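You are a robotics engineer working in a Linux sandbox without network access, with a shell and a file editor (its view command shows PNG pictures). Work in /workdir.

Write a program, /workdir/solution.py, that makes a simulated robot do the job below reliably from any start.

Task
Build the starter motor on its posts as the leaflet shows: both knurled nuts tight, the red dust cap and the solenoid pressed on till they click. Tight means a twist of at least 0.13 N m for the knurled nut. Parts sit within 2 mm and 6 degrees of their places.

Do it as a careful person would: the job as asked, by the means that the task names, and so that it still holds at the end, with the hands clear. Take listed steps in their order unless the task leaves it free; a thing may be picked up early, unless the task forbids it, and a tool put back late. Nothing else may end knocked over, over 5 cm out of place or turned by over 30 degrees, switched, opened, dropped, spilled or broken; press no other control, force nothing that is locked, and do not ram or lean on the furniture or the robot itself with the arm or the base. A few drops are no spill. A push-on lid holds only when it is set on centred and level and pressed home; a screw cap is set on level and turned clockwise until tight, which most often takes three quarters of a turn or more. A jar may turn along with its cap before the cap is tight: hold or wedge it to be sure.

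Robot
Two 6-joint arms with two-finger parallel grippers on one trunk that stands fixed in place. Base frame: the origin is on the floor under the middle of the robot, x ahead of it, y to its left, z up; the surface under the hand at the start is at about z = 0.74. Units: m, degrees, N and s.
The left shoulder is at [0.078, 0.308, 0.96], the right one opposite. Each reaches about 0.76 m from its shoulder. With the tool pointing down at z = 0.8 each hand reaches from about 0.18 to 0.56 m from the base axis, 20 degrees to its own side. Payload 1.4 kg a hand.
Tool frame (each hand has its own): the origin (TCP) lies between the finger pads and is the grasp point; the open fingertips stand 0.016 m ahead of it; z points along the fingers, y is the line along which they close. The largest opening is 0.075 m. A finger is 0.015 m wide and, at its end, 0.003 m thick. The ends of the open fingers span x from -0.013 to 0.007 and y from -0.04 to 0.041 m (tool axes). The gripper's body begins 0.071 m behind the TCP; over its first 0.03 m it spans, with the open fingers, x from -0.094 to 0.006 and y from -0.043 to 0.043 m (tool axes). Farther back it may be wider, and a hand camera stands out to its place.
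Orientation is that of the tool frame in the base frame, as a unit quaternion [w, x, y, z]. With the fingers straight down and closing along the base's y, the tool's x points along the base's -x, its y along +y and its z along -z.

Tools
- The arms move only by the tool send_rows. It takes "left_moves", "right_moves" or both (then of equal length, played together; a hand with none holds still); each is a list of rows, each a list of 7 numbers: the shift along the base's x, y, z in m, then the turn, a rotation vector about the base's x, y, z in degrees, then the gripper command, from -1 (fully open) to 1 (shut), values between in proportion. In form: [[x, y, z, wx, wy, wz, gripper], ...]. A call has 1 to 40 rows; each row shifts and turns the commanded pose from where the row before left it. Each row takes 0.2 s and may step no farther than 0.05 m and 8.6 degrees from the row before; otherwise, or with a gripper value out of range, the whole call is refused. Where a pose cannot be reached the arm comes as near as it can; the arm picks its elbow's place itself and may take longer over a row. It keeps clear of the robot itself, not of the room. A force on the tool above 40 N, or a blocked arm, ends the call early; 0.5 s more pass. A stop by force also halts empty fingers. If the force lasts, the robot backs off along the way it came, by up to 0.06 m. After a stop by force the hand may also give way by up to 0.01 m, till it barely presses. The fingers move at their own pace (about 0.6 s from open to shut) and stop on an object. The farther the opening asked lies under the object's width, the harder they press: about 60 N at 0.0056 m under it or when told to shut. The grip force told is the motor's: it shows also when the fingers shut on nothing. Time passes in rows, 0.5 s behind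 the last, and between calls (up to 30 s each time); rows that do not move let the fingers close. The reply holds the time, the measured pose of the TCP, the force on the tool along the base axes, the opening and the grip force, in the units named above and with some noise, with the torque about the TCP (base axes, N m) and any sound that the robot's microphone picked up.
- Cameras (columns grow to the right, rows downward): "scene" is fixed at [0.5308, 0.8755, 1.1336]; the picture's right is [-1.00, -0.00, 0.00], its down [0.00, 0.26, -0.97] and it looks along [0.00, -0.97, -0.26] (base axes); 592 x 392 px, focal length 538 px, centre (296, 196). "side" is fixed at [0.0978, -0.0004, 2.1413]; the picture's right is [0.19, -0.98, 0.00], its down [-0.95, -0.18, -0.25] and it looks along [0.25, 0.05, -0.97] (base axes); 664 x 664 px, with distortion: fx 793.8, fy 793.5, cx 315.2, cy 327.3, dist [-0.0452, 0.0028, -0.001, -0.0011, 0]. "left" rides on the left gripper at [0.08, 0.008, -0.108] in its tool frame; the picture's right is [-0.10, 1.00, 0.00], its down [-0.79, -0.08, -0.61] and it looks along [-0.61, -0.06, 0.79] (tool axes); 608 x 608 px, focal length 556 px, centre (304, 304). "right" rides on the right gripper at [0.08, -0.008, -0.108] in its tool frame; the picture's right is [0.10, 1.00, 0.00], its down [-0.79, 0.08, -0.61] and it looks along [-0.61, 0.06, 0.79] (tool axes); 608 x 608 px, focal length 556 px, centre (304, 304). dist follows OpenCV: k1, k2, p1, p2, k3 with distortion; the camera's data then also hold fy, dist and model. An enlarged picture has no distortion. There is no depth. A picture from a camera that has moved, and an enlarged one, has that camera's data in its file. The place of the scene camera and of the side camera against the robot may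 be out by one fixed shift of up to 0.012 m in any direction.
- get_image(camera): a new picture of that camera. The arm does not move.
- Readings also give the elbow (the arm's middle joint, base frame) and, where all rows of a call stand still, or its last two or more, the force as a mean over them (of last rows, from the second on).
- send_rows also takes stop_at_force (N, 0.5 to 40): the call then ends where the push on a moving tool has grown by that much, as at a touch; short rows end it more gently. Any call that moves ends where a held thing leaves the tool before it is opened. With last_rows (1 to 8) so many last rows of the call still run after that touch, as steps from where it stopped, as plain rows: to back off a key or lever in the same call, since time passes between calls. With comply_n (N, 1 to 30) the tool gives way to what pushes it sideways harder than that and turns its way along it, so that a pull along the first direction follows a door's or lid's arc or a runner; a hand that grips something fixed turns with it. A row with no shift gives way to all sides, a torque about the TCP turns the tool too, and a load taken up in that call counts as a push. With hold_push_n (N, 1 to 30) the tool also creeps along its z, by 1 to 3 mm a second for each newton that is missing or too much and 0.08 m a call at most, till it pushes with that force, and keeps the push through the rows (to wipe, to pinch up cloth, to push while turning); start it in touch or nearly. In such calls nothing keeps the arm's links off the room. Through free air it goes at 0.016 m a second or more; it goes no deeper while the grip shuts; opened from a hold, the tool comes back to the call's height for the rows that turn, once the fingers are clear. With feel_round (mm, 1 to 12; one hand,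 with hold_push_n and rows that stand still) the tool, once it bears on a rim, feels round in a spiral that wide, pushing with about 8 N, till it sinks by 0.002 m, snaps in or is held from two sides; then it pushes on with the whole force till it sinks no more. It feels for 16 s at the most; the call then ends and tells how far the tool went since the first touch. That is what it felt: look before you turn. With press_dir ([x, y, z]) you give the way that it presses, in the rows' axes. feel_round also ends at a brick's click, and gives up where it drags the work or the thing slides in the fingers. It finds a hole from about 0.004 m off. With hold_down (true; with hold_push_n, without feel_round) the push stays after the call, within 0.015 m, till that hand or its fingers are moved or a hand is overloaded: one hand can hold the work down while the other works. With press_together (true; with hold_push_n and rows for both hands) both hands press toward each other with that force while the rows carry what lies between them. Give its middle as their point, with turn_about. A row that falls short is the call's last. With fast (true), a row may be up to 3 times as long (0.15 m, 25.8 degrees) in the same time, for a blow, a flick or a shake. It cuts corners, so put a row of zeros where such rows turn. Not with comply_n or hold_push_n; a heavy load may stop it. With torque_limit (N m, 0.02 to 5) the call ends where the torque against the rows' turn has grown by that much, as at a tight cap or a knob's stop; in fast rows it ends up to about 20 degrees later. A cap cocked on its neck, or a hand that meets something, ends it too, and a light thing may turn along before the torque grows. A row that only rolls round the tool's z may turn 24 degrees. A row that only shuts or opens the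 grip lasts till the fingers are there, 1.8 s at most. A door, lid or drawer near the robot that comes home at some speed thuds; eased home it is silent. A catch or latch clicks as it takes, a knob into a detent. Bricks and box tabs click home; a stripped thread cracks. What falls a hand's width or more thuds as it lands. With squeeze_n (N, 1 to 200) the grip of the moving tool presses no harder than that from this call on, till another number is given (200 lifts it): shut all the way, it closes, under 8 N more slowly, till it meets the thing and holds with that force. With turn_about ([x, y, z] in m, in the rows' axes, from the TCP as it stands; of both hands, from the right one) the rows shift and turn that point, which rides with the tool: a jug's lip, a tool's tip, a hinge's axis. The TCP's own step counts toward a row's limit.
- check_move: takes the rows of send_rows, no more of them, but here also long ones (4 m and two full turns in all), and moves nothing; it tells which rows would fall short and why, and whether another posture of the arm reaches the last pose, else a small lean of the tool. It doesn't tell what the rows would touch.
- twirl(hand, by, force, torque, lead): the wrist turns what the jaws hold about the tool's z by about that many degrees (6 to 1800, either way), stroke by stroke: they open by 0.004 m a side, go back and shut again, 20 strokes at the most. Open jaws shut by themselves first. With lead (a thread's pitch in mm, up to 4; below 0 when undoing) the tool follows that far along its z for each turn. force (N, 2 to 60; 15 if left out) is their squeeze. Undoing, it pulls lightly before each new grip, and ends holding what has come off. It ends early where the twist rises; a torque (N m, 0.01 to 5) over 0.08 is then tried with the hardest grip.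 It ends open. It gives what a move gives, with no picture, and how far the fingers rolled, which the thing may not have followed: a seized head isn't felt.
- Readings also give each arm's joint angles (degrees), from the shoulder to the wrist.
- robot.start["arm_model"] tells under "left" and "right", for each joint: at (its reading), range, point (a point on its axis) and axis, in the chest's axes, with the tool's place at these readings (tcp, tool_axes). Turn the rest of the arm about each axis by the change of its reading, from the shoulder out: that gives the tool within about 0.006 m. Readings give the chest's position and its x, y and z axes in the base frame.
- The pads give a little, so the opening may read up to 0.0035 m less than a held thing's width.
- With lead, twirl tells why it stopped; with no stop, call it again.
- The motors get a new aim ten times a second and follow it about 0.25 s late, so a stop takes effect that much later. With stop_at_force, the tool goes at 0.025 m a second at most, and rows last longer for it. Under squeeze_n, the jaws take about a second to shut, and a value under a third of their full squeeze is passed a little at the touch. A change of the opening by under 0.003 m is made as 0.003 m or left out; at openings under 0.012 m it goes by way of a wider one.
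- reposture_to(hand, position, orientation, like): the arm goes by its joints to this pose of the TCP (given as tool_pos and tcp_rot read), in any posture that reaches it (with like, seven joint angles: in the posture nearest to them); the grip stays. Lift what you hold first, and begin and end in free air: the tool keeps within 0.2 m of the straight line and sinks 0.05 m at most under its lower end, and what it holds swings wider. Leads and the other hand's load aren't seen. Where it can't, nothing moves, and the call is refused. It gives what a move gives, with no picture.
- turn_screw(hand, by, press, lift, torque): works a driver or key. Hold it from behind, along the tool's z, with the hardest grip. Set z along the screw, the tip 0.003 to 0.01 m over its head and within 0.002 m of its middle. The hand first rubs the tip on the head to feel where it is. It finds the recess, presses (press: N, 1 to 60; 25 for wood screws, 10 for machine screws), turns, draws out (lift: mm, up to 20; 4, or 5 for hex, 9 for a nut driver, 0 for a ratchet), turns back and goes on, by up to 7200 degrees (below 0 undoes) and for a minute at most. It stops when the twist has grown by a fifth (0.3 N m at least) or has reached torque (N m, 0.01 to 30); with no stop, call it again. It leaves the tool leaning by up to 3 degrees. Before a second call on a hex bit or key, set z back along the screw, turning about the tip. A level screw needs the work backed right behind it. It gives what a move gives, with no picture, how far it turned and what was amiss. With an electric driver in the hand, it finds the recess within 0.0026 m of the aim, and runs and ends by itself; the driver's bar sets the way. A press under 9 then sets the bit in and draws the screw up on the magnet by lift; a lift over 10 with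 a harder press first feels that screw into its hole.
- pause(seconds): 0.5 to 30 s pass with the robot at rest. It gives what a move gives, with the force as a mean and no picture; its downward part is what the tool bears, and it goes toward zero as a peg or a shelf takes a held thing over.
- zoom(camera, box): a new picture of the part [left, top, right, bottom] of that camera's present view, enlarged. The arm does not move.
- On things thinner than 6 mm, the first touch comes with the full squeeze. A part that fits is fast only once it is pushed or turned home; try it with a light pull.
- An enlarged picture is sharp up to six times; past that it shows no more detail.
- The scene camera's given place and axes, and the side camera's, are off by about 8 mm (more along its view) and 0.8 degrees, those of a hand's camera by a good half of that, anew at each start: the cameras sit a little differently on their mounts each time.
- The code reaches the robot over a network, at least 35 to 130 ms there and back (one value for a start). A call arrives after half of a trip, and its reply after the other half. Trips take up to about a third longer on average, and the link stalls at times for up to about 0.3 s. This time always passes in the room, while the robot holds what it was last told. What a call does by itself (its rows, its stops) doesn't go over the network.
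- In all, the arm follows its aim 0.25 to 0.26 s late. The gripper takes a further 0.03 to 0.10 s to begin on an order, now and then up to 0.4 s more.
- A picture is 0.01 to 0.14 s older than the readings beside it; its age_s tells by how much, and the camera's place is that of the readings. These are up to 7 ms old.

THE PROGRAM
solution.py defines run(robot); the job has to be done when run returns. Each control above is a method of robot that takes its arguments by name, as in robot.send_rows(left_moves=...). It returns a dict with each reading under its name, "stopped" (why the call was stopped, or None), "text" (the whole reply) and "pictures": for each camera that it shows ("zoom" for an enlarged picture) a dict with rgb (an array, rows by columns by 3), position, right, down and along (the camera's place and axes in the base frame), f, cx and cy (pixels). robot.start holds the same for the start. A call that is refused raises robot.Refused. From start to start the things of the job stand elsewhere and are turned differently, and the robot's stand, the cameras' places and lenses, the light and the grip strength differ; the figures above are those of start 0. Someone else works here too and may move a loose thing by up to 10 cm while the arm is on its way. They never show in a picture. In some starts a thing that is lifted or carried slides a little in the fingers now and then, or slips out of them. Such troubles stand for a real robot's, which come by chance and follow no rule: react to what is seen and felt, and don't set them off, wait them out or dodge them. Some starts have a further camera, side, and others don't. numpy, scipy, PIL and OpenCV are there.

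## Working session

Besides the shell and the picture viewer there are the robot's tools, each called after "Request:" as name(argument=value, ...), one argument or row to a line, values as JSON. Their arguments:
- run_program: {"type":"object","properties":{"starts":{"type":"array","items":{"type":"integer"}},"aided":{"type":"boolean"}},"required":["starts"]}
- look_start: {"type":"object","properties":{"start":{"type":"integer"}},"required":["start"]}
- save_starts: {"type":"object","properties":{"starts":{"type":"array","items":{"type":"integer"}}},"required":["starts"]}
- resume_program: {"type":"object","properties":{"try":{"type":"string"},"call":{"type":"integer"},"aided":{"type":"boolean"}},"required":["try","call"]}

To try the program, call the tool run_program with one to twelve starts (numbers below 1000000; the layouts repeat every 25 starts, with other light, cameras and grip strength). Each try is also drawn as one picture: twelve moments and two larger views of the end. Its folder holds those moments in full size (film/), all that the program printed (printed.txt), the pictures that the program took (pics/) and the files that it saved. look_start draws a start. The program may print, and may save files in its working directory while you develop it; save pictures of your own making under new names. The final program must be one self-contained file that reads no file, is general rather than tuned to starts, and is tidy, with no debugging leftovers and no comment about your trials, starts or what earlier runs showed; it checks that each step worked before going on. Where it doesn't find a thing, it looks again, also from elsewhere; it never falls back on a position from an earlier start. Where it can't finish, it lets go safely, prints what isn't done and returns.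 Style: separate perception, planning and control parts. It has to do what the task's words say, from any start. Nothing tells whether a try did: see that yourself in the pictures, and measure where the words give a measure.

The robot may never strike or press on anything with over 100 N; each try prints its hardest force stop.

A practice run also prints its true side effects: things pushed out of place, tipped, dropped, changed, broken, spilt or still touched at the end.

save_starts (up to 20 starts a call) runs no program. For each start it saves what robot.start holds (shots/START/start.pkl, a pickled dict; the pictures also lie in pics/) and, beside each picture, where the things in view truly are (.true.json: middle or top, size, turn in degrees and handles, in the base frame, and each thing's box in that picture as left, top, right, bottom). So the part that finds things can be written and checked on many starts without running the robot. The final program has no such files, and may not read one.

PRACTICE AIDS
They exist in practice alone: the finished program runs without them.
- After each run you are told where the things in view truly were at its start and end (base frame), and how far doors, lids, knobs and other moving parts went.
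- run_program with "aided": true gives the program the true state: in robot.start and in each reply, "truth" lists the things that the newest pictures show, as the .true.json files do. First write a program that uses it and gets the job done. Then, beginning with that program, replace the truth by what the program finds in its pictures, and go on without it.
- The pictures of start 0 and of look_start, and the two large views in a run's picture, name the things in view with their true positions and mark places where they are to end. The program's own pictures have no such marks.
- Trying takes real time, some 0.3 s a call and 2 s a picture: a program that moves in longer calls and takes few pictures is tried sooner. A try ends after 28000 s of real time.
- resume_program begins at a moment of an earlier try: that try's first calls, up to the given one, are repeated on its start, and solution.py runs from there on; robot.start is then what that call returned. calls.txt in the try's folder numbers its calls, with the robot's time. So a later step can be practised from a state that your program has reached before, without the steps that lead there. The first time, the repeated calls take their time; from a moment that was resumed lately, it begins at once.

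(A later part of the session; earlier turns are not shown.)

```bash
cd /workdir && cat src/h_grasps.py
```

```text
from g_world import *

SPIN_STEP = 15
TYPICAL_SQUEEZE_COST = 0.3
# A planet has to stand out so far under the fingertips to catch its pin before they meet the ring's rim.
PLANET_LEAD = 4.8 * MM


def leaning_tool(azimuth, tilt):
    """Tool axes with the fingers leaning from straight down toward a heading, closing level."""
    z = heading(azimuth) * math.sin(math.radians(tilt)) - EZ * math.cos(math.radians(tilt))
    y = heading(azimuth + 90)
    return np.column_stack([cross(y, z), y, z])


def spins(turns):
    poses = np.tile(np.eye(4), (len(turns), 1, 1))
    poses[:, :3, :3] = Rotation.from_euler("z", np.reshape(turns, (-1, 1)), degrees=True).as_matrix()
    return poses


def symmetries(kind):
    """The motions that leave a part looking the same."""
    turns = spins(np.arange(0, 360, kind.period or SPIN_STEP))
    return np.concatenate([turns, end_for_end(kind) @ turns]) if kind.flips else turns


def spun_toward(kind, T, other):
    """Of the poses in which a part looks as it does at T, the one that is turned most like another."""
    poses = T @ spins(np.arange(0, 360, kind.period or 2))
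    return poses[np.einsum("nij,ij->n", poses[:, :3, :3], other[:3, :3]).argmax()]


def end_for_end(kind):
    return pose(turn(EX, 180), EZ * kind.height)


# An aim of the tool at a hold is a row of: its turn about the part's axis, its tilt, a point of its pads (mm from their
# middle, and from their tips), and the height on the part (mm) that this point is put at.
def usual_aims(kind, hold):
    span = hold.z1 - hold.z0
    heights = np.arange(hold.z0 - 4, hold.z1 + 6, 1.5) if span < 15 else np.linspace(hold.z0 + 4, hold.z1 - 4, 6)
    turns = [a for a in hold.turns or range(0, 360, SPIN_STEP) if a < (kind.period or 1)]
    aims = list(itertools.product(turns, range(-130, 141, 10), [0], [5] + [13] * (span > 11), heights))
    if kind is NUT:
        aims += itertools.product([0], (-140, -130, -120, 120, 130, 140), [0], [2.5], heights)
    if kind is PLANET:
        aims += itertools.product([0], range(-45, -9, 5), [-4.8], [0], [hold.z1 - 2.3])
    return np.array(aims, float)


def random_aims(hold, seed, count=20000):
    rng = np.random.default_rng(seed)
    turns = rng.choice(hold.turns, count) if hold.turns else rng.uniform(0, 360, count)
    return np.c_[turns, rng.uniform((-180, -4, 0.3, hold.z0 - 2), (180, 4, 9, hold.z1 + 2), (count, 4))]


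def aimed_tools(hold, aims):
    """The poses of the tool, in the part's frame, for some aims at a hold."""
    turns, tilt, aside, depth, height = aims.T
    tools = np.tile(np.eye(4), (len(aims), 1, 1))
    tools[:, :3, :3] = Rotation.from_euler("y", 180 - tilt[:, None], degrees=True).as_matrix()
    tools[:, :3, 3] = (np.r_[hold.at, 0] + np.outer(height, EZ) - tools[:, :3, 0] * aside[:, None]
                       - tools[:, :3, 2] * (16 - depth[:, None])) * MM
    return spins(turns) @ tools


def pad_contact(hold, aims):
    """Length (mm) and middle height of the line along which the pads touch a hold, allowing for a small miss."""
    _, tilt, aside, depth, height = aims.T[..., None]
    heights, lengths = np.arange(hold.z0 + 0.25, hold.z1, 0.5), []
    sin, cos = np.sin(np.radians(tilt)), np.cos(np.radians(tilt))
    for miss in (-1.5, 1.5, 0):
        x, z = aside - miss * cos - (heights - height) * sin, 16 - depth + miss * sin - (heights - height) * cos
        front, back = (np.interp(z, FINGER_SECTIONS[::-1, 0], FINGER_SECTIONS[::-1, k]) for k in (1, 2))
        touching = (np.abs(z) < 16) & (x < front) & (x > np.maximum(back, -12))
        lengths.append(0.5 * touching.sum(1))
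    return np.min(lengths, 0), touching @ heights / np.maximum(touching.sum(1), 1)


# A way to hold a part: the tool's pose in the part's frame, its cost, the width and the height at which the pads bear,
# the tool's tilt, and whether only the corners of the fingers hold.
Grip = namedtuple("Grip", "tool cost width contact tilt shallow")


def least_contact(kind, hold):
    return min(1.2 if kind is PLANET else 3.5 if kind.grams > 12 else 2.5, hold.z1 - hold.z0 - 0.8)


def grips_at(kind, hold, aims, least):
    """The grips for those of some aims at a hold that give a least length (mm) of contact."""
    length, height = pad_contact(hold, aims)
    tools, width = aimed_tools(hold, aims), hold.width * MM
    part = Obstacles([(kind.shape, np.eye(4))])

    def clear(rows, *misses):
        for miss in misses:
            if rows.any():
                rows[rows] = part.clearance(raised(tools[rows], EZ * miss * MM), width + 2 * MM, width + 4 * MM, enough=MM) > 0.3 * MM
        return rows

    good = clear(length >= least, 0)
    forgiving = clear(good.copy(), -1.2, 1.2)
    _, tilt, _, depth, _ = aims.T
    cost = (1 + kind.grams / 140) * (2 / np.maximum(length, 1) - 0.08) + 0.15 * (depth < 10) + 0.5 * ~forgiving
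    cost += 0.4 * bool(hold.at[1] and not hold.turns)
    return [Grip(tools[k], cost[k], width, height[k] * MM, tilt[k], depth[k] == 0) for k in np.flatnonzero(good)]


class Grips:
    """Some grips on a kind of part, as arrays. Each makes a group with those that differ only by the part's symmetry."""

    def __init__(self, kind, grips, taken=False):
        motions, self.taken = symmetries(kind), taken
        self.listed, self.groups, self.group = grips, len(grips), np.repeat(np.arange(len(grips)), len(motions))
        tools, self.cost, self.width, self.contact, self.tilt, self.shallow = (np.array(column)[self.group] for column in zip(*grips))
        self.tools = np.tile(motions, (len(grips), 1, 1)) @ tools


@functools.lru_cache(2)
def grips_of(kind):
    return Grips(kind, [grip for hold in kind.holds for grip in grips_at(kind, hold, usual_aims(kind, hold), least_contact(kind, hold))])


class Load(Thing):
    """A part in a hand: its pose in the tool frame, and the grip that it was taken with."""

    def __init__(self, kind, T, grip):
        super().__init__(kind, T)
        self.grip, self.width = grip, grip.width

    def grips(self):
        """The grip as it is now."""
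        return Grips(self.kind, [self.grip._replace(tool=inv(self.T), cost=0.0)], taken=True)


def raised(tools, by):
    tools = np.array(tools)
    tools[..., :3, 3] += by
    return tools


def raised_along(tool, shifts):
    return raised(np.tile(tool, (len(shifts), 1, 1)), shifts)


def comes_from_above(tools):
    return (np.abs(tools[:, 2, 1]) < 0.55) & (tools[:, 2, 2] < 0.2)


def reach_cost(hand, tools):
    """How awkward tool poses are for an arm; infinite where it can't take them."""
    q, margin = solve_joints(hand, tools)
    cost = 2.0 / np.maximum(margin, 1) + 0.3 * (np.abs(q[:, 4] - 90) / 60) ** 2 + 0.1 * (q[:, 5] / 100) ** 2
    cost += (np.maximum(55 - q[:, 2], 0) / 16) ** 2
    room = trunk_gap(hand, tools)
    return np.where((margin > 4.5) & (room > 3 * MM), cost + 0.5 * (room < 18 * MM), np.inf)


# How the hand comes to a part or leaves it: the grip used, how far above the pose the part is let go, the opening,
# the straight way of the open hand into free air, and that of the hand with the part once it has lifted it free.
Access = namedtuple("Access", "cost index lift opening way carry")


def headroom(others, shape, T):
    """How far a part has to rise from a pose to come free of any holder that it is in, and of all else close round it."""
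    points = others.points.reshape(-1, 3)
    level = points * [1, 1, 0] + EZ * apply(T, shape.middle)[2]
    around = shape.hull_distance(apply(inv(T), level)) < 3 * MM
    return max(points[around, 2].max(initial=0) - apply(T, shape.skin)[:, 2].min() + 5 * MM, 10 * MM)


class Setting:
    """A part, and all that is in the way of a hand that moves it."""

    def __init__(self, world, thing):
        self.world, self.thing, self.others = world, thing, world.obstacles(without=thing)


class Site:
    """A pose of a part, and what each grip costs there. The costs are guesses until they have been checked.

    At a tight site, as on the motor, the hand keeps only a little distance from other things."""

    def __init__(self, setting, T, step=None, grips=None, tight=False):
        self.setting, self.world, self.thing, self.others = setting, setting.world, setting.thing, setting.others
        self.T, self.up, self.step, self.grips = T, T[2, :3], step, grips or grips_of(self.thing.kind)
        self.headroom = (step.gates[0].height - step.seat[2] + 12) * MM if step else headroom(self.others, self.thing.kind.shape, T)
        self.lifts = np.unique(np.linspace(0, step.slide if step else 0, 8).round()) * MM
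        if self.thing.kind is PLANET and step:
            self.lifts = self.lifts[-1:]
        self.tight = tight or self.world.on_motor(apply(T, self.thing.kind.shape.middle))
        self.least, self.margins = (0.7 * MM, (2.0, 4.0)) if self.tight else (2.5 * MM, (5.0, 9.0))
        self.checked, self.costs = {}, {hand: self.guess(hand) for hand in HANDS}

    def tools(self, rows):
        return self.T @ self.grips.tools[rows]

    def guess(self, hand):
        tools, kind = self.T @ self.grips.tools, self.thing.kind
        cost = np.full(len(tools), np.inf)
        least, most = self.step.tilts if self.step else ANY_TILT
        rows = np.flatnonzero(comes_from_above(tools) & (self.grips.tilt >= least) & (self.grips.tilt <= most))
        if self.step and kind is PLANET:
            rows = rows[self.grips.shallow[rows]]
            rows = rows[transformed(self.grips.tools[rows], gripper_points(self.grips.width[rows]))[..., 2].min(1) > PLANET_LEAD]
        cost[rows] = reach_cost(hand, tools[rows]) * (1 + self.grips.shallow[rows])
        if self.step and kind is PLANET:
            cost += 0.06 * np.maximum(-15 - self.grips.tilt, 0)
        if not self.step and not self.grips.taken:
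            rows = np.flatnonzero(np.isfinite(cost) & self.grips.shallow)
            cost[rows[~self.can_touch_down(tools[rows])]] = np.inf
        rows = np.flatnonzero(np.isfinite(cost))
        cost[rows] += 0.5 * reach_cost(hand, raised(tools[rows], EZ * self.headroom))
        above_ground = ground_clearance(self.world, tools[rows], self.grips.width[rows] + 10 * MM)
        cost[rows] += np.where(above_ground > 1.4 * MM, 2 * MM / np.maximum(above_ground, MM) - 0.05, np.inf)
        cost += 1.2 * self.world.failures_near(hand, tools)
        lever = np.abs(self.grips.contact - kind.height / 2) * math.hypot(*self.T[:2, 2])
        return cost + 1.5 * np.abs(tools[:, 2, 1]) + lever * kind.grams * 0.12 + TYPICAL_SQUEEZE_COST

    def can_touch_down(self, tools):
        """Whether the fingertips can be set on the ground round a part that lies flat, with nothing else touching."""
        world, middle = self.world, apply(self.T, self.thing.kind.shape.middle)
        level = world.ground(middle)
        if abs(self.T[2, 2]) < 0.99 or middle[2] - level > 8 * MM or not len(tools):
            return np.zeros(len(tools), bool)
        points = transformed(tools, gripper_points(np.full(len(tools), 30 * MM)))
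        sink = points[..., 2].min(1) - level
        heights = points[..., 2] - sink[:, None]
        free = (heights > world.ground(points, 7 * MM) - 0.1 * MM) & ((heights > level + MM) | (world.ground(points, -3 * MM) >= level))
        return free.all(1) & (self.others.clearance(raised(tools, -np.outer(sink, EZ)), 16 * MM, 30 * MM, enough=3 * MM) > 2 * MM)

    def best_of_groups(self, hand):
        return self.costs[hand].reshape(self.grips.groups, -1).min(1)

    def check(self, hand, group):
        """The best access with a grip of a group, or None where checking it has made it dearer."""
        rows = np.flatnonzero((self.grips.group == group) & np.isfinite(self.costs[hand]))
        rows = rows[np.argsort(self.costs[hand][rows])]
        if (hand, rows[0]) in self.checked:
            return self.checked[hand, rows[0]]
        cramped = self.others.wrist_clearance(hand, self.tools(rows)) < 2 * MM
        if cramped.any():
            self.costs[hand][rows[cramped]] = np.inf
            return None
        rows = np.array([k for k in rows[:8] if (hand, k) not in self.checked])
        widths = self.grips.width[rows]
        least, margins = self.least, self.margins
        best = {}
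        for lift, margin in itertools.product(self.lifts[::-1], margins):
            live = np.array([(lift, margin) == (self.lifts[-1], margins[0]) or k in best for k in rows])
            openings = np.minimum(widths[live] + 2 * margin * MM, FULL_OPENING)
            room = self.others.clearance(raised(self.tools(rows[live]), EZ * lift), widths[live], openings, enough=8 * MM)
            for k, opening, space in zip(rows[live], openings, room):
                cost = least / max(space, 1e-4) * 1.5 + 1.2 * lift / max(self.lifts[-1], 15 * MM) + 0.1 * (margin == margins[0])
                if space > least and (k not in best or cost < best[k][0]):
                    best[k] = cost, lift, opening
        for k in rows:
            crowding, *ways = self.ways_out(hand, k, *best[k][1:]) if k in best else [np.inf]
            self.costs[hand][k] += crowding + best.get(k, [0])[0] - TYPICAL_SQUEEZE_COST
            self.checked[hand, k] = Access(self.costs[hand][k], k, *best[k][1:], *ways) if crowding < np.inf else None
        return None

    def ways_out(self, hand, index, lift, opening):
        """The cost of the ways into free air, and these ways: that of the open hand, and that of the hand with the part."""
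        tool, width, shape = self.tools(index), self.grips.width[index], self.thing.kind.shape
        crowding, way = way_out(hand, raised(tool, EZ * lift), opening, [self.others, Obstacles([(shape, self.T)])])
        rising = raised_along(tool, np.outer(np.linspace(lift, self.headroom, 6)[1:], EZ))
        if way is None or self.others.clearance(rising, width, width, enough=2 * MM).min() < 0.8 * MM:
            return np.inf, None, None
        more, carry = way_out(hand, rising[-1], width, [self.others], (shape, inv(self.grips.tools[index])))
        return crowding + more, way, carry


def way_out(hand, tool, opening, obstacles, load=None):
    """The cost of the best straight way that takes a hand into free air (up, back along its fingers, or aslant), and that
    way. The farther the hand is on it, the more room it should have from the first of the obstacles."""
    closing, back = tool[:3, 1], -tool[:3, 2]
    lengths = np.array([4, 10, 18, 28, 40, 55, 70, 85, 100, 120, 140, 160]) * MM
    aside, wanted, best = unit(cross(closing, EZ)), np.minimum(0.7 * MM + 0.1 * lengths, 7 * MM), (np.inf, None)
    for direction in [unit(EZ - closing[2] * closing), back, unit(back + EZ)] + [unit(EZ + k * aside) for k in (1, -1)]:
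        tools = raised_along(tool, np.outer(lengths, direction))
        rooms = [some.clearance(tools, opening, opening, load) for some in obstacles]
        room = np.min([obstacles[0].wrist_clearance(hand, tools), *rooms], 0)
        good = np.minimum.accumulate(room) > (2.5 if load else 0.7) * MM
        good &= np.minimum.accumulate(solve_joints(hand, tools)[1]) > 3
        good &= (np.minimum.accumulate(room[::-1])[::-1] > 11 * MM) & (lengths > 25 * MM)
        if good.any():
            cost = 0.6 * max((wanted / rooms[0])[:good.argmax() + 1].max() - 1, 0)
            best = (cost, direction * lengths[good.argmax()]) if cost < best[0] - 0.2 else best
        if best[0] < 0.2:
            break
    return best


def within_reach(site, tools):
    """Which of some tool poses, in the frame of a part, either hand can take where the part lies."""
    tools = site.T @ tools
    rows = np.flatnonzero(comes_from_above(tools))
    return rows[np.isfinite(np.minimum(*(reach_cost(hand, tools[rows]) for hand in HANDS)))]


def has_room(site, tools, width):
    """Whether an open hand has room at each of some tool poses, in the frame of a part."""
    tools, opening = site.T @ tools, width + 2 * site.margins[0] * MM
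    free = ground_clearance(site.world, tools, opening) > 1.4 * MM
    if free.any():
        free[free] = site.others.clearance(tools[free], width, opening, enough=3 * MM) > site.least
    return free


def end_grips(site, count=12000):
    """Grips on the two ends of a short, round part that lies on its side."""
    kind = site.thing.kind
    if kind not in (NUT, PLANET, CAP, SPRING, PINION) or abs(site.T[2, 2]) > 0.5:
        return []
    face = min(hold.width for hold in kind.holds) / 2 * MM
    turns, beyond, aside = np.random.default_rng(0).uniform((0, -face, -face - 5 * MM), (360, face, face + 5 * MM), (count, 3)).T
    overlap = 0.8 * face - np.hypot(np.maximum(np.abs(aside) - 5.4 * MM, 0), np.maximum(-beyond, 0))
    across = pose(np.column_stack([EY, EZ, EX]), EZ * kind.height / 2 - EX * 16 * MM)
    tools = spins(turns) @ raised_along(across, np.c_[beyond, aside, 0 * aside])
    rows = within_reach(site, tools)
    rows = rows[(overlap[rows] > 3 * MM) & has_room(site, tools[rows], kind.height)]
    costs = 0.8 + (np.abs(aside) - beyond) / face / 2
    return [Grip(tools[k], costs[k], kind.height, kind.height / 2, 90, False) for k in rows[np.argsort(costs[rows])][:40]]


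def spare_grips(site):
    """Grips for a loose part that is hard to get at: those of very many, drawn at random, that fit where it lies."""
    kind, fitting = site.thing.kind, end_grips(site)
    for hold, seed in itertools.product([*kind.holds, *kind.spare_holds], range(8)):
        aims, least = random_aims(hold, seed), least_contact(kind, hold) * (0.6 if site.tight and kind.grams < 12 else 1)
        tools = aimed_tools(hold, aims)
        rows = within_reach(site, tools)[:3000]
        rows = rows[pad_contact(hold, aims[rows])[0] >= least][:1500]
        rows = rows[has_room(site, tools[rows], hold.width * MM)][:25]
        fitting += grips_at(kind, hold, aims[rows], least) if len(rows) else []
    return fitting and Grips(kind, fitting)


class InHand:
    """The start of a route for a part that a hand holds already."""

    def __init__(self, world, hand, load):
        self.setting, self.hand, self.grips, self.up = Setting(world, load), hand, load.grips(), -load.T[2, :3]

    def best_of_groups(self, hand):
        return np.array([0.0 if hand == self.hand else np.inf])

    def check(self, hand, group):
        return True


Transfer = namedtuple("Transfer", "cost hand source target take give")


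def transfer_costs(source, target):
    style = source.grips.cost.reshape(source.grips.groups, -1)[:, 0]
    return np.array([style + source.best_of_groups(hand) + target.best_of_groups(hand) for hand in HANDS])


def best_transfer(source, target, at_most=np.inf):
    """The cheapest way to carry a part from one site to another in one grip."""
    while True:
        costs = transfer_costs(source, target)
        side, group = np.unravel_index(costs.argmin(), costs.shape)
        if not costs[side, group] < at_most:
            return None
        give = target.check(HANDS[side], group)
        take = give and source.check(HANDS[side], group)
        if take:
            return Transfer(costs[side, group], HANDS[side], source, target, take, give)
```

```bash
cd /workdir && cat src/i_routes.py; cat scratch/t_f74.py; cat scratch/t_go.py
```

```text
from h_grasps import *

REGRIP_COST = 2.5
PATH_MARGIN, ARM_MARGIN = 22 * MM, 22 * MM
STROKE_STEP, NUT_OPENING, NUT_GRIP_LOW, NUT_HEADROOM = 5, 30 * MM, 164 * MM, 35 * MM
# With the elbow straighter than this, an arm does not keep to a fine path.
LEAST_ELBOW = 44


def resting_pose(kind, spot, tilt, azimuth, up=-EX):
    """A part on a spot of the ground, its axis tilted toward a heading, with one of its own sides turned up."""
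    R = turn(EZ, azimuth) @ turn(EY, tilt) @ turn(EZ, 180 - yaw_of(up))
    T = pose(R, spot - R @ kind.shape.middle)
    return shifted(T, EZ * (spot[2] - apply(T, kind.shape.skin)[:, 2].min()))


def come_to_rest(world, kind, T):
    """The pose that a part takes when it is let go on the board."""
    middle, axis = apply(T, kind.shape.middle), T[:3, 2]
    tilt = min((0, kind.lying_tilt, 180), key=lambda tilt: abs(tilt - angle_between(axis, EZ)))
    T = turned_about(T, aligning(axis, turn(EZ, yaw_of(axis)) @ turn(EY, tilt)[:, 2]), middle)
    return shifted(T, EZ * (world.board_top - apply(T, kind.shape.skin)[:, 2].min()))


def staging_spots(world, thing, shunned):
    """Spots on the board, clear of all and of some more bodies: one near each shoulder and one between them."""
    cells = np.stack(np.meshgrid(np.arange(-0.15, 0.15, 0.015), np.arange(-0.27, 0.28, 0.015)), -1).reshape(-1, 2)
    spots = np.c_[world.board + cells @ world.bench[:2, :2].T, np.full(len(cells), world.board_top)]
    size = thing.kind.shape.radius
    spots = spots[world.on_board(spots, -size - 8 * MM)]
    room = np.full(len(spots), 0.09)
    for shape, T in world.bodies(without=thing) + list(shunned):
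        centres = apply(T, shape.patches()[0][:, 0])
        room = np.minimum(room, np.linalg.norm(spots[:, None, :2] - centres[:, :2], axis=2).min(1) - size - 6 * MM)
    spots, room = spots[room > 10 * MM], room[room > 10 * MM]
    reaches = [np.linalg.norm(spots[:, :2] - SHOULDER[:2] * [1, SIDE[hand]], axis=1) for hand in HANDS]
    wants = [np.abs(reaches[0] - 0.3), np.abs(reaches[1] - 0.3), np.maximum(*reaches)]
    return [spots[k] for k in {int(np.argmin(want - 1.5 * room)) for want in wants if len(spots)}]


def staging_poses(here, lying, shunned=()):
    """Poses to set a part down in, each with the pose in which it comes to rest. A squat part may be let go aslant."""
    kind, poses = here.setting.thing.kind, []
    for spot in staging_spots(here.setting.world, here.setting.thing, shunned):
        if kind.stands:
            poses += [[resting_pose(kind, spot, 0, a)] * 2 for a in range(0, kind.period or 1, 30)]
        if kind.lying_tilt and lying:
            poses += [[resting_pose(kind, spot, kind.lying_tilt, a, here.up)] * 2 for a in range(0, 360, 45)]
        if isinstance(here, Site) and here.T[2, 2] < -0.6 and not kind.flips:
            poses += [[resting_pose(kind, spot, 180, 0)] * 2]
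        if kind in (PLANET, NUT, CAP) and lying:
            poses += [[resting_pose(kind, spot, tilt, a) for tilt in (30, 0)] for a in range(0, 360, 45)]
    return poses


# A carry in one grip, from a source to a target. It leads on from the site where the part then rests.
Leg = namedtuple("Leg", "source target end")


def best_route(legs, starts, goals):
    """The first transfer of the cheapest chain of legs from one of some sites to one of some others, and its cost."""
    costs, settled = {leg: transfer_costs(leg.source, leg.target).min() for leg in legs}, {}
    while True:
        routes, live = {start: (0.0, []) for start in starts}, [leg for leg in legs if np.isfinite(costs[leg])]
        for leg in live * 4:
            so_far, route = routes.get(leg.source, (np.inf, None))
            if so_far + REGRIP_COST + costs[leg] < routes.get(leg.end, (np.inf,))[0]:
                routes[leg.end] = so_far + REGRIP_COST + costs[leg], route + [leg]
        cost, route = min((routes[goal] for goal in goals if goal in routes), key=lambda found: found[0], default=(np.inf, None))
        if route is None or all(leg in settled for leg in route):
            return route and settled[route[0]], cost
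        leg = next(leg for leg in route if leg not in settled)
        settled[leg] = best_transfer(leg.source, leg.target)
        costs[leg] = settled[leg].cost if settled[leg] else np.inf
        for other in live:
            if other not in settled and {other.source, other.target} & {leg.source, leg.target}:
                costs[other] = transfer_costs(other.source, other.target).min()


def legs_from(source, targets):
    """Legs from a source to some pairs of a site and the site that it leads on from, with the source's own grips."""
    return [Leg(source, site if site.grips is source.grips else Site(site.setting, site.T, site.step, source.grips), end)
            for site, end in targets if site is not source]


def next_transfer(here, step, direct=True):
    """The next move of a part toward its seat, straight there or to a spot where it can be gripped better, and the
    cost of the whole route."""
    setting, held = here.setting, isinstance(here, InHand)
    world, thing = setting.world, setting.thing
    there = Site(setting, world.leaning(step, world.seat(step)), step)
    legs = legs_from(here, [(there, there)] * direct)
    transfer, cost = best_route(legs, [here], [there])
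    if cost < (5 if held else 3) * REGRIP_COST:
        return transfer, cost
    stages = []
    for T, rest in staging_poses(here, held or here.T[2, 2] < 0.6 or not thing.kind.stands):
        site = Site(setting, T)
        stages.append((site, next((end for _, end in stages if np.allclose(end.T, rest)), site)))
    legs += legs_from(here, stages)
    for end in dict.fromkeys(end for _, end in stages):
        legs += legs_from(end, [(there, there)] + stages * bool(end.T[2, 2] < 0.9))
    transfer, cost = best_route(legs, [here], [there])
    grips = not held and (transfer is None or transfer.take.cost > 2.5) and spare_grips(here)
    if grips:
        anyhow = Site(setting, thing.T, grips=grips, tight=here.tight)
        transfer, cost = best_route(legs + legs_from(anyhow, [(there, there)] + stages), [here, anyhow], [there])
    return transfer, cost


def way_down(here, shunned=()):
    """The cheapest way to set a part down anywhere on the board, upright if that can be."""
    for lying, drop in ((False, 0), (True, 0), *[(True, drop) for drop in (7, 15) if isinstance(here, InHand)]):
        poses = [T for T, rest in staging_poses(here, lying, shunned) if T is rest]
        sites = [Site(here.setting, shifted(T, EZ * drop * MM), grips=here.grips) for T in poses]
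        transfer = best_route([Leg(here, site, site) for site in sites], [here], sites)[0]
        if transfer:
            return transfer
    return None


def clearing_move(world, thing, step):
    """The move that takes a neighbour out of the way of a part that can't be got at as things lie."""
    def distance(rival):
        return np.linalg.norm((rival.middle - thing.middle)[:2]) + 0.1 * (not rival.kind.stands)

    rest = copy.copy(world)
    for rival in sorted((rival for rival in world.loose if rival is not thing and distance(rival) < 0.3), key=distance):
        rest.loose = [some for some in rest.loose if some is not rival]
        transfer = next_transfer(Site(Setting(rest, thing), thing.T), step)[0]
        if transfer:
            tools = transfer.source.tools(transfer.take.index), transfer.target.tools(transfer.give.index)
            shunned = [body for tool in tools for body in gripper_bodies(tool, FULL_OPENING) + [(CAMERA_BODY, tool)]]
            move = way_down(Site(Setting(world, rival), rival.T), shunned + [(thing.kind.shape, transfer.target.T), rival.body])
            if move:
                return move
            rest.loose.append(rival)
    return None


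def joint_steps(hand, a, b, reach, degrees):
    """Joint angles from a (left out) to b, in steps that move the tool by no more than reach and degrees."""
    count = 1
    while True:
        joints = np.linspace(a, b, count + 1)
        tools = [arm_chain(hand, q)[0] for q in joints]
        worst = max(max(d / reach, angle / degrees) for d, angle in map(gap, tools, tools[1:]))
        if worst <= 1:
            return joints[1:], tools[1:]
        count = max(count + 1, int(count * worst))


class Traveller:
    """An arm as the path planner sees it: its opening, what it holds, and the balls that cover the other arm."""

    def __init__(self, world, hand, width, load, other):
        self.world, self.hand, self.width, self.load, self.other = world, hand, width, load, other
        self.obstacles = world.obstacles()

    def room(self, tools):
        room = np.minimum(self.obstacles.clearance(tools, self.width, self.width, self.load, PATH_MARGIN),
                          ground_clearance(self.world, tools, self.width))
        room = np.min([room, trunk_gap(self.hand, tools) + 10 * MM, self.obstacles.wrist_clearance(self.hand, tools)], 0)
        if self.load:
            points = transformed(tools @ self.load[1], self.load[0].skin[::15])
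            room = np.minimum(room, (points[..., 2] - self.world.ground(points, 10 * MM)).min(1))
        return room

    def arm_gap(self, q):
        balls = arm_balls(self.hand, q)
        if self.load:
            middle = apply(arm_chain(self.hand, q)[0] @ self.load[1], self.load[0].middle)
            balls = np.vstack([balls[0], middle]), np.r_[balls[1], self.load[0].radius]
        return ball_gap(balls, self.other)

    def margin_of(self, corners):
        """The share of the wanted distance that a path keeps; less is wanted toward ends that are tight themselves."""
        steps = [joint_steps(self.hand, a, b, 0.018, 6) for a, b in zip(corners, corners[1:])]
        joints = np.vstack([corners[:1]] + [joints for joints, _ in steps])
        tools = np.array([arm_chain(self.hand, corners[0])[0]] + [tool for _, tools in steps for tool in tools])
        way = np.r_[0, np.cumsum(np.linalg.norm(np.diff(tools[:, :3, 3], axis=0), axis=1))]

        def kept(values, margin):
            eased = np.minimum(values[0] + 0.15 * way, values[-1] + 0.15 * (way[-1] - way)) - 3 * MM
            return np.where(values < eased, values / margin, 1).min()

        share = kept(self.room(tools), PATH_MARGIN)
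        return min(share, kept(np.array([self.arm_gap(q) for q in joints]), ARM_MARGIN)) if share > 0.3 else share

    def lifted(self, q, by):
        """The joints with the hand higher up: straight up where the arm reaches, else swung up from the shoulder."""
        above, margin = solve_joints(self.hand, raised(arm_chain(self.hand, q)[0], EZ * by))
        return above[0] if margin[0] > 4 else np.maximum(q - np.eye(6)[1] * by / (7 * MM), JOINT_LOW + 4)

    def path(self, start, goal):
        """Corners of a clear path in the joints, without the start, and the pace for it; None if none is found."""
        heights = (0, 0.04, 0.08, 0.13, 0.19, 0.26)
        options = []
        for up, down, swing in itertools.product(heights, heights, (0, 15, 35)):
            corners = [start] + [self.lifted(start, up)] * (up > 0) + [self.lifted(goal, down)] * (down > 0) + [goal]
            if swing:
                k = 1 + (up > 0)
                middle = (corners[k - 1] + corners[k]) / 2 + np.array([0, -1, 0.4, 0, 0, 0]) * swing
                corners.insert(k, np.clip(middle, JOINT_LOW + 4, JOINT_HIGH - 4))
            options.append(np.array(corners))
        options.sort(key=lambda corners: np.abs(np.diff(corners, axis=0) * [1, 1.3, 1, 0.7, 0.7, 0.7]).max(1).sum())
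        best, most = None, 0.35
        for corners in options:
            share = self.margin_of(corners)
            if share > 0.99:
                return corners[1:], 1.0
            if share > most + 0.05:
                best, most = (corners[1:], 0.5), share
        return best


def stroke_options(obstacles, axis, hand, tilt):
    """Tool poses all round a nut's axis, counterclockwise and twice over, and their costs for a hand."""
    R = leaning_tool(0, tilt)
    tool = pose(R, -R @ [-1.5, 0, 12] * MM)
    tool = raised(tool, EZ * (NUT_GRIP_LOW - apply(tool, gripper_points(np.array([18 * MM]))[0])[:, 2].min()))
    tools = raised(spins(np.arange(0, 720, STROKE_STEP)) @ tool, axis)
    costs, joints = reach_cost(hand, tools), solve_joints(hand, tools)[0]
    usable = (costs < 2.5) & (joints[:, 2] > LEAST_ELBOW) & (obstacles.wrist_clearance(hand, tools) > 5 * MM)
    usable[usable] = obstacles.clearance(tools[usable], 18 * MM, NUT_OPENING, enough=3 * MM) > 1.5 * MM
    usable[1:] &= np.abs(np.diff(joints, axis=0)).max(1) < 4 * STROKE_STEP
    return tools, np.where(usable, costs, np.inf)


def best_stroke(world, axis, nut):
    """The hand and the clockwise tool poses of the best stroke round a nut's axis, and the pose to come in at."""
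    options, obstacles = [], world.obstacles(without=nut)
    for hand, tilt in itertools.product(HANDS, range(0, 51, 10)):
        tools, costs = stroke_options(obstacles, axis, hand, tilt)
        headroom, failures = np.minimum(solve_joints(hand, raised(tools, EZ * NUT_HEADROOM))[1], 15), world.failures_near(hand, tools)
        for first in np.flatnonzero(np.isfinite(costs[:len(costs) // 2])):
            count = np.r_[np.isfinite(costs[first:first + 220 // STROKE_STEP + 1]), False].argmin()
            rows = np.arange(first, first + count)[::-1]
            if count * STROKE_STEP > 40 and headroom[rows].max() > 5:
                merit = count * STROKE_STEP - 1.2 * tilt - 30 * costs[rows].mean() - 35 * failures[rows].max()
                options.append((merit, hand, tools[rows], headroom[rows].argmax()))
    return max(options, key=lambda option: option[0])[1:] if options else None


# A push on the side of a planet: the hand's pose with one fingertip a little behind the planet, the direction of
# the push, and the hand's straight way from there into free air.
Nudge = namedtuple("Nudge", "cost hand tool opening ahead way")
NUDGE_SLACK = 1.7 * MM


def nudge_options(world, planet, sense, count=4000):
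    """Pushes on a planet that turn the carrier in a sense, from among many that are drawn at random. They lack their way."""
    rng, top = np.random.default_rng(0), apply(world.bench @ planet.T, EZ * PLANET.height)
    outward = unit((top - world.bench[:3, 3]) * [1, 1, 0])
    ahead, openings, sides = sense * cross(EZ, outward), rng.choice([45, 60, 72], count) * MM, rng.choice([-1, 1], count)
    skew, tilt, out, dip = rng.uniform((-40, 25, -7 * MM, 3.2 * MM), (40, 60, 2 * MM, 5 * MM), (count, 4)).T
    tools = np.array([pose(leaning_tool(*angles)) for angles in zip(yaw_of(outward) + skew, tilt * rng.choice([-1, 1], count))])
    tips = top + np.outer(out, outward) - 12 * MM * ahead + np.outer(5.4 * MM * np.sin(np.radians(tilt)) - dip, EZ)
    tools[:, :3, 3] = tips - tools[:, :3, 2] * 16 * MM - tools[:, :3, 1] * (sides * (openings / 2 + 1.35 * MM))[:, None]
    own, rest = Obstacles([(PLANET.shape, world.bench @ planet.T)]), world.obstacles(without=planet)

    def room(obstacles, shift):
        return obstacles.clearance(raised(tools, shift * MM), openings, openings, enough=4 * MM)

    for _ in range(2):
        tools = raised(tools, np.outer(room(own, 0) - NUDGE_SLACK, ahead))
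    fitting = (np.abs(room(own, 0) - NUDGE_SLACK) < 0.3 * MM) & (room(rest, 0) > MM)
    tools, openings = tools[fitting], openings[fitting]
    if fitting.any():
        spare = np.minimum(room(rest, 0), room(rest, 4 * ahead))
        gain = NUDGE_SLACK - np.max([room(own, ahead + miss) for miss in (EZ, 0.7 * outward, -0.7 * outward)], 0)
        for hand in HANDS:
            costs = reach_cost(hand, tools) + 2 * world.failures_near(hand, tools) + 2 * MM / np.maximum(spare, 1e-4) - 1.5 * gain / MM
            usable = (spare > 0.8 * MM) & (gain > 0.35 * MM) & (costs < 8) & (solve_joints(hand, tools)[0][:, 2] > LEAST_ELBOW)
            for k in np.flatnonzero(usable & (rest.wrist_clearance(hand, tools) > 5 * MM)):
                yield Nudge(costs[k], hand, tools[k], openings[k], ahead, None)


def best_nudge(world, sense):
    options = [nudge for thing in world.built if thing.kind is PLANET for nudge in nudge_options(world, thing, sense)]
    obstacles = [world.obstacles()]
    for nudge in sorted(options, key=lambda nudge: nudge.cost)[:60]:
        way = way_out(nudge.hand, nudge.tool, nudge.opening, obstacles)[1]
        if way is not None:
            return nudge._replace(way=way)
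    return None


def looking_tools(mount, distances):
    """Tool poses that put the origin in the free part of the hand camera's picture, and the lines of sight."""
    sight = mount[:3, :3] @ unit([0, -0.22, 1])
    tools, lines = [], []
    for elevation, azimuth in itertools.product((20, 30, 40, 50, 60, 70, 80), range(-180, 180, 15)):
        line = heading(azimuth) * math.cos(math.radians(elevation)) - EZ * math.sin(math.radians(elevation))
        R = frame_from(line, -heading(azimuth)) @ frame_from(sight, EX).T
        for roll, distance in itertools.product(range(-100, 101, 20), distances):
            rolled = turn(line, roll) @ R
            tools.append(pose(rolled, -line * distance - rolled @ mount[:3, 3]))
            lines.append(line * distance)
    return np.array(tools), np.array(lines)


def best_viewpoint(traveller, choices, points, occluders, preference, start):
    """Joints from which a hand's camera sees some points well. preference gives a cost to each line of sight."""
    tools, lines = choices
    target = points.mean(0)
    tools = raised(tools, target)
    joints = solve_joints(traveller.hand, tools)[0]
    costs = reach_cost(traveller.hand, tools) + preference(lines) + np.abs(joints - start).max(1) / 250
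    best, best_cost = None, np.inf
    order = np.argsort(costs)[:np.isfinite(costs).sum()]
    for batch in np.array_split(order, len(order) // 40 + 1):
        if not len(batch) or costs[batch[0]] > best_cost:
            break
        for k in batch[traveller.room(tools[batch]) >= PATH_MARGIN]:
            if costs[k] < best_cost and traveller.arm_gap(joints[k]) > ARM_MARGIN + 10 * MM:
                cost = costs[k] + 3 * hidden(target - lines[k], points, occluders).mean()
                if cost < best_cost:
                    best, best_cost = joints[k], cost
    return best
from t_route import *
w=restore('/workdir/runs/045_start74/s1.pkl').world; st=STEPS[1]; th=next(t for t in w.loose if t.kind is FORK)
for tight in (False,True):
  S=Site(Setting(w,th),th.T,tight=tight)
  for hold in FORK.spare_holds:
    aims=np.vstack([random_aims(hold,k) for k in range(3)]); tools=aimed_tools(hold,aims); rows=within_reach(S,tools); n=[len(rows)]
    if len(rows): rows=rows[pad_contact(hold,aims[rows])[0]>=least_contact(FORK,hold)*(0.6 if tight else 1)]; n.append(len(rows))
    if len(rows):
        T=S.T@tools[rows]; op=hold.width*MM+2*S.margins[0]*MM; g=ground_clearance(w,T,op); r=S.others.clearance(T,hold.width*MM,op); ok=(g>1.4*MM)&(r>S.least); n+=[int((g>1.4*MM).sum()),int((r>S.least).sum()),int(ok.sum())]
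        if ok.any(): n.append(len(grips_at(FORK,hold,aims[rows[ok]][:100],1)))
    if n[0]: print(hold.width,np.round(hold.at,1),hold.turns,n)
  G=spare_grips(S); print('spare',G and G.groups)
  if G:
    A=Site(S.setting,th.T,grips=G,tight=tight); print([(np.isfinite(A.costs[h]).sum(),A.costs[h].min()) for h in HANDS]); print('way down',way_down(A) and 1)
  print(next_transfer(S,st)[1])
"""t_go.py RUN/sN.pkl : plans that step through"""
from t_route import *
for f in sys.argv[1:]:
  w=restore('/workdir/runs/'+f).world; st=STEPS[len(w.built)]; th=next(t for t in w.loose if t.kind is st.kind); w.failed_tools=[]
  for k in range(4):
    t=time.time(); tr,c=next_transfer(Site(Setting(w,th),th.T),st)
    print(tr and (tr.hand,'%.1f'%tr.cost,tr.target.step is not None,'width %.1f'%(tr.source.grips.width[tr.take.index]/MM),tr.source.tools(tr.take.index)[:3,1:3].T.round(2).tolist(),'take %.1f'%tr.take.cost,tr.take.opening),c,'%.0fs'%(time.time()-t))
    if not tr or tr.target.step: break
    th.T=come_to_rest(w,th.kind,tr.target.T); print('to',th.middle,th.T[:3,2])
```

```bash
cd /workdir && cat src/g_world.py; cat scratch/t_route.py
```

```text
from b_kinematics import *
from d_parts import *

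ROOMY = 14 * MM
TABLE_ENDS = -0.635, 0.65
LOOSELY_SEATED = (PINION, FORK, CARRIER, PLANET, ARMATURE, PLUNGER, SPRING)
MOUNT = Shape([box(20, 140, -420, 420, 790, 870, "black")]
              + [Tube(65, 870, 1010, "black", at=(60, k * 300)) for k in (-1, 1)])


class Thing:
    """A part, where it was last seen."""

    def __init__(self, kind, T, score=1.0):
        self.kind, self.T, self.score = kind, T, score

    @property
    def body(self):
        return self.kind.shape, self.T

    @property
    def middle(self):
        return apply(self.T, self.kind.shape.middle)


class World:
    """What is known of the work place, in the base frame."""

    def __init__(self, bench):
        self.bench = bench
        self.loose, self.built, self.leaflet, self.unseen, self.failed_tools, self.doubted = [], [], None, [], [], []
        self._shape = [], HOUSING

    @property
    def fixtures(self):
        return [(HOLDERS, self.bench), (MOUNT, np.eye(4))] + [(LEAFLET, self.leaflet)] * (self.leaflet is not None) + self.unseen

    @property
    def board(self):
        return apply(self.bench, BOARD_MIDDLE)[:2]

    @property
    def board_top(self):
        return self.bench[2, 3] + BOARD_MIDDLE[2]

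    def on_board(self, points, beyond=0.0):
        return (np.abs((points[..., :2] - self.board) @ self.bench[:2, :2]) < BOARD_HALF + beyond).all(-1)

    def ground(self, points, beyond=0.0):
        return self.board_top - BOARD_THICKNESS * ~self.on_board(points, beyond)

    def on_motor(self, point):
        x, y, z = apply(inv(self.bench), point) / MM
        return abs(x) < 65 and -85 < y < 35 and z > 25

    def doubt(self, thing):
        """Forgets a loose part. It takes a clear sight to find it in the same place again."""
        self.loose.remove(thing)
        self.doubted.append(thing)

    def is_doubted(self, thing):
        return any(some.kind is thing.kind and np.linalg.norm(some.middle - thing.middle) < 20 * MM for some in self.doubted)

    def failures_near(self, hand, tools):
        """How often a hand has failed at a pose much like each of some poses."""
        count = np.zeros(len(tools))
        for failed in (tool for side, tool in self.failed_tools if side == hand):
            alike = np.einsum("nij,ij->n", tools[:, :3, :3], failed[:3, :3]) > 2.8
            count += alike & (np.linalg.norm(tools[:, :3, 3] - failed[:3, 3], axis=1) < 0.025)
        return count

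    def slide_board(self, bench):
        """Moves the board, with all that stands on it, so that the bench comes to a new pose."""
        change = bench @ inv(self.bench)
        for thing in self.loose:
            if self.on_board(thing.middle):
                thing.T = change @ thing.T
        self.bench = bench

    def motor(self, without=None):
        return [(HOUSING, self.bench)] + [(thing.kind.shape, self.bench @ thing.T) for thing in self.built if thing is not without]

    def built_part(self, kind):
        return next(thing for thing in self.built if thing.kind is kind)

    def count_built(self, kind):
        return sum(thing.kind is kind for thing in self.built)

    def move_built(self, thing, T):
        """Gives a part of the motor a new pose in the bench frame. The carrier takes its planets along."""
        for rider in self.built:
            if thing.kind is CARRIER and rider.kind is PLANET:
                rider.T = T @ inv(thing.T) @ rider.T
        thing.T = T

    @property
    def carrier_turn(self):
        return yaw_of(self.built_part(CARRIER).T[:3, 0])

    def turn_carrier(self, to):
        """Books the carrier and its planets as turned by an angle from their places."""
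        for thing, step in zip(self.built, STEPS):
            if step.kind in (CARRIER, PLANET):
                thing.T = pose(turn(EZ, to)) @ seat_pose(step)

    def drift(self, step, height):
        """How far the base of a step has taken the step's axis sideways, at a height (mm)."""
        if step.base is None:
            return np.zeros(3)
        ideal = seat_pose(*steps_of(step.base))
        point = np.r_[step.seat[:2], height] * MM
        return self.bench[:3, :3] @ (apply(self.built_part(step.base).T @ inv(ideal), point) - point) * [1, 1, 0]

    def seat(self, step):
        return shifted(self.bench @ seat_pose(step), self.drift(step, step.seat[2]) * step.gates[-1].on_base)

    def leaning(self, step, seat):
        """A seat's pose, tipped as its step's part is when the hand brings it."""
        axis = cross(seat[:3, 3] - self.bench[:3, 3], EZ)
        return turned_about(seat, turn(axis, step.lean), seat[:3, 3]) if step.lean else seat

    def motor_shape(self, without=None):
        """The housing and what is built on it, less the parts that sit loosely, as one shape in the bench frame."""
        firm = [thing for thing in self.built if thing.kind not in LOOSELY_SEATED and thing is not without]
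        key = [thing.T.tobytes() for thing in firm]
        if self._shape[0] != key:
            solids = [solid.placed(upright(thing.T, thing.kind.shape.middle)) for thing in firm for solid in thing.kind.shape.solids]
            self._shape = key, Shape(HOUSING.solids + solids, slot=SLOT)
        return self._shape[1]

    def bodies(self, without=None):
        return self.motor(without) + [thing.body for thing in self.loose if thing is not without] + self.fixtures

    def obstacles(self, without=None):
        return Obstacles(self.bodies(without), self.board_top)


def box_distance(*sides):
    outside = np.sqrt(sum(np.maximum(side, 0) ** 2 for side in sides))
    return outside + np.minimum(functools.reduce(np.maximum, sides), 0)


def gripper_distance(points, shut, opened):
    """Distance of points (tool frame) from the gripper, with all that its fingers sweep between two openings."""
    x, y, z = points[..., 0] / MM, np.abs(points[..., 1]) / MM, points[..., 2] / MM
    front, back, thick = (np.interp(z, FINGER_SECTIONS[::-1, 0], FINGER_SECTIONS[::-1, k]) for k in (1, 2, 3))
    finger = box_distance(np.maximum(x - front, 0.75 * (back - x)),
                          np.maximum(shut / MM / 2 - y, y - opened / MM / 2 - thick), np.abs(z + 27.5) - 43.5)
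    body = box_distance(np.abs(x + 44) - 51, y - 46, np.abs(z + 82.5) - 17.5)
    motor = box_distance(np.hypot(x + 44, y) - 31, np.abs(z + 150) - 55)
    camera = np.minimum(box_distance(np.hypot(x - 87, z + 122) - 17, y - 22),
                        box_distance(np.abs(x - 30) - 50, y - 12, np.abs(z + 125) - 7))
    sway = 0.028 * np.clip(5 - z, 0, 150)
    return (np.minimum(np.minimum(finger, body), np.minimum(motor, camera)) - sway) * MM


def finger_rims():
    """Points along the edges of the end of a finger, its pad at y = 0."""
    z = np.array([16, 13.5, 11, 8, 5.5, 1, -4, -9, -14.5, -25, -36, -51.5, -71])
    front, back, thick = (np.interp(z, FINGER_SECTIONS[::-1, 0], FINGER_SECTIONS[::-1, k]) for k in (1, 2, 3))
    return np.vstack([np.c_[x, y, z] for x in (front, back) for y in (0 * z, thick)] + [[0, 0, 16], [0, 2.7, 16]]) * MM


FINGER_RIMS = finger_rims()
BODY_CORNERS = np.array([(x, k * y, z) for k in (-1, 0, 1) for x, y, z in (
    (7, 46, -65), (-95, 46, -65), (-95, 46, -100), (89, 22, -105), (104, 22, -120), (85, 22, -139), (-44, 31, -200),
    (-75, 0, -200), (-13, 0, -200))]) * MM


def gripper_points(widths):
    """Corners and edges of the gripper at several openings, (n, m, 3)."""
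    finger = FINGER_RIMS + np.multiply.outer(widths / 2, EY)[:, None]
    return np.concatenate([finger, finger * [1, -1, 1], np.broadcast_to(BODY_CORNERS, (len(widths), *BODY_CORNERS.shape))], 1)


def transformed(poses, points):
    return points @ poses[:, :3, :3].transpose(0, 2, 1) + poses[:, None, :3, 3]


def localized(poses, points):
    return (points - poses[:, None, :3, 3]) @ poses[:, :3, :3]


# The robot keeps these balls (x, y, z, radius in the tool frame) away from its trunk and its other arm.
HAND_BALLS = np.array([(x, k * y, z, r) for k in (-1, 1) for x, y, z, r in (
    (-62, 43, -73, 55), (-7, 37, -62, 51), (3, 27, 16, 36), (95, 10, -130, 27), (-45, 0, -150, 48))]) * MM
WRIST_REACH = 0.118
# These cover the wrist's motors, in the frame of the link that the hand hinges on, and the end of the forearm.
WRIST_BALLS = np.array([(-52, 0, 0, 34), (-69, 0, 0, 37), (-66, 0, -26, 38), (0, -12, -74, 42), (0, 12, -74, 42)]) * MM
FOREARM_BALLS = np.array([(0, 0, -55, 42), (0, 0, -110, 42)]) * MM


def wrist_balls(hand, tools):
    """Centres (n, m, 3) and radii of balls that cover an arm's wrist when its hand is at some poses."""
    q, hinges = solve_joints(hand, tools)[0], transformed(tools, WRIST_IN_TOOL[None])
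    link, forearm = (ARM_STANDS[hand][:3, :3] @ Rotation.from_euler("ZY", np.c_[-SIDE[hand] * q[:, 0], pitch], degrees=True).as_matrix()
                     for pitch in (q[:, 1:4].sum(1), q[:, 1:3].sum(1) - FOREARM_BEND))
    offsets = [WRIST_BALLS[:, :3] @ link.transpose(0, 2, 1),
               FOREARM_BALLS[:, :3] @ forearm.transpose(0, 2, 1) - WRIST_LINK * link[:, None, :, 2]]
    return hinges + np.concatenate(offsets, 1), np.r_[WRIST_BALLS[:, 3], FOREARM_BALLS[:, 3]]


def wall_gap(world, tools):
    """How far a hand and its wrist stay within the ends of the table, where a wall or shelves may stand."""
    balls = np.vstack([HAND_BALLS, [*WRIST_IN_TOOL, WRIST_REACH]])
    along = transformed(inv(world.bench) @ tools, balls[:, :3])[..., 1]
    return (np.minimum(along - TABLE_ENDS[0], TABLE_ENDS[1] - along) - balls[:, 3]).min(1)


def ground_clearance(world, tools, opened):
    """How far a hand stays from the table, the board and the walls."""
    opened, room = np.broadcast_to(opened, len(tools)), np.zeros(len(tools))
    for rows in np.array_split(np.arange(len(tools)), len(tools) // 500 + 1):
        points = transformed(tools[rows], gripper_points(opened[rows]))
        room[rows] = np.minimum((points[..., 2] - world.ground(points, 4 * MM)).min(1), wall_gap(world, tools[rows]))
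    return room


class Obstacles:
    """Bodies, each a (shape, pose), that a hand has to keep clear of, and the height of the floor under them."""

    def __init__(self, bodies, floor=0.0):
        self.bodies, self.floor = bodies, floor
        self.middles = np.array([apply(T, shape.middle) for shape, T in bodies])
        self.sizes = np.array([shape.radius for shape, _ in bodies])
        self.points = np.vstack([apply(T, shape.patches()[0]) for shape, T in bodies])
        self.radii = np.concatenate([shape.patches()[1] for shape, _ in bodies])
        self.owners = np.repeat(np.arange(len(bodies)), [len(shape.patches()[1]) for shape, _ in bodies])

    def clearance(self, tools, shut, opened, load=None, enough=ROOMY):
        """For each tool pose the least distance from the bodies, up to enough. load: shape and pose of what is held."""
        shut, opened = (np.broadcast_to(w, len(tools)) for w in (shut, opened))
        if len(tools) > 150:
            return np.concatenate([self.clearance(tools[k:k + 150], shut[k:k + 150], opened[k:k + 150], load, enough)
                                   for k in range(0, len(tools), 150)])

        def distance(points, rows=slice(None)):
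            local = localized(tools[rows], points)
            d = gripper_distance(local, shut[rows, None], opened[rows, None])
            return d if load is None else np.minimum(d, load[0].hull_distance(apply(inv(load[1]), local)))

        near = np.flatnonzero((distance(self.middles) < self.sizes + enough).any(0)[self.owners])
        rough = distance(self.points[near, 0])
        least = rough.min(1, initial=enough)
        rows, columns = np.nonzero((rough - self.radii[near] < least[:, None]) & (least[:, None] > -MM))
        fine = distance(self.points[near[columns]], rows).min(1)
        np.minimum.at(least, rows, fine)
        close = (fine < 4 * MM) & (least[rows] > -MM)
        rows, owners = rows[close], self.owners[near[columns[close]]]
        for owner in set(owners.tolist()):
            (shape, T), some = self.bodies[owner], np.unique(rows[owners == owner])
            rims = transformed(inv(T) @ tools[some], gripper_points(opened[some]))
            least[some] = np.minimum(least[some], shape.distance(rims.reshape(-1, 3)).reshape(len(some), -1).min(1))
        return least

    def tree(self):
        return KDTree(self.points.reshape(-1, 3), balanced_tree=False)

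    def wrist_clearance(self, hand, tools):
        centres, radii = wrist_balls(hand, tools)
        distances = self.tree.query(centres, distance_upper_bound=0.08)[0]
        return (np.minimum(distances, centres[..., 2] - self.floor) - radii).min(1)


def trunk_gap(hand, tools):
    x, y, z = transformed(inv(ARM_STANDS[hand]) @ tools, HAND_BALLS[:, :3]).T
    return (box_distance(x - 0.139, np.abs(y) - 0.42, z - 0.87).T - HAND_BALLS[:, 3]).min(1)


def arm_balls(hand, q):
    """Centres and radii of balls that cover an arm."""
    tool, joints, axes = arm_chain(hand, q)
    links = np.vstack([np.linspace(joints[1], joints[2], 4), np.linspace(joints[2], joints[3], 5)[1:], joints[4]])
    links = np.vstack([links, joints[4] + SIDE[hand] * axes[4] * 0.045])
    return np.vstack([links, apply(tool, HAND_BALLS[:, :3])]), np.r_[np.full(len(links), 0.062), HAND_BALLS[:, 3]]


def ball_gap(a, b):
    return (np.linalg.norm(a[0][:, None] - b[0], axis=2) - a[1][:, None] - b[1]).min()
"""plans all steps on surveyed worlds: t_route.py S[:kind] ..."""
import sys; sys.path.insert(0,'/workdir/dev')
import os; os.chdir('/workdir/scratch')
from devjob import *
def load(s):
    if os.path.exists(f'w{s}.pkl'): return restore(f'w{s}.pkl').world
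    job=restore(f'survey{s}.pkl'); d=pickle.load(open(f'world{s}.pkl','rb')); w=job.world; w.leaflet=d['leaflet']; w.loose=[Thing(BYNAME[n],T) for n,T in d['things']]; return w
def upto(w,kind):
    for st in STEPS:
        if st.kind is kind: return st,next(t for t in w.loose if t.kind is kind)
        w.loose.remove(next(t for t in w.loose if t.kind is st.kind)); w.built.append(Thing(st.kind,seat_pose(st)))
if __name__=='__main__':
  for s in sys.argv[1:]:
    s,_,only=s.partition(':'); w=load(int(s)); out=[]; t00=time.time()
    for st in STEPS:
        th=next((t for t in w.loose if t.kind is st.kind),None); t0=time.time()
        if th is not None:
            txt=st.kind.name.split()[-1 if st.kind in(CARRIER,FRAME,BRACKET,NUT,PLUNGER,SPRING,FORK,CAP) else 0][:5]+'(%d,%d t%.0f):'%(*th.middle[:2]/MM,angle_between(th.T[:3,2],EZ)); n=0
            while n<5 and only in st.kind.name:
                tr,cost=next_transfer(Site(Setting(w,th),th.T),st); n+=1
                if not tr:
                    tr=clearing_move(w,th,st)
                    if not tr: txt+='NONE'; break
                    r=tr.target.thing; r.T=come_to_rest(w,r.kind,tr.target.T); txt+='[%s %s%.1f to %s t%.0f]*'%(r.kind.name,tr.hand[0],tr.cost,(r.middle[:2]/MM).round(),angle_between(r.T[:3,2],EZ)); continue
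                txt+='%s%.1f'%(tr.hand[0],tr.cost)+'*'*(tr.source.grips is not grips_of(st.kind))
                if tr.target.step: break
                th.T=come_to_rest(w,th.kind,tr.target.T); txt+='>'
            if n and (n>1+(st.kind is PLANET) or not tr or tr.cost>4+2*(st.kind is PLANET) or only or '*' in txt): out.append(txt+' %.0fs'%(time.time()-t0))
            w.loose.remove(th)
        w.built.append(Thing(st.kind,seat_pose(st)))
    import resource; print(resource.getrusage(0).ru_maxrss//1000,"MB",end=" "); print(s,(w.bench[:2,3]/MM).round(),'%.0fs'%(time.time()-t00),' | '.join(out),flush=True)
```

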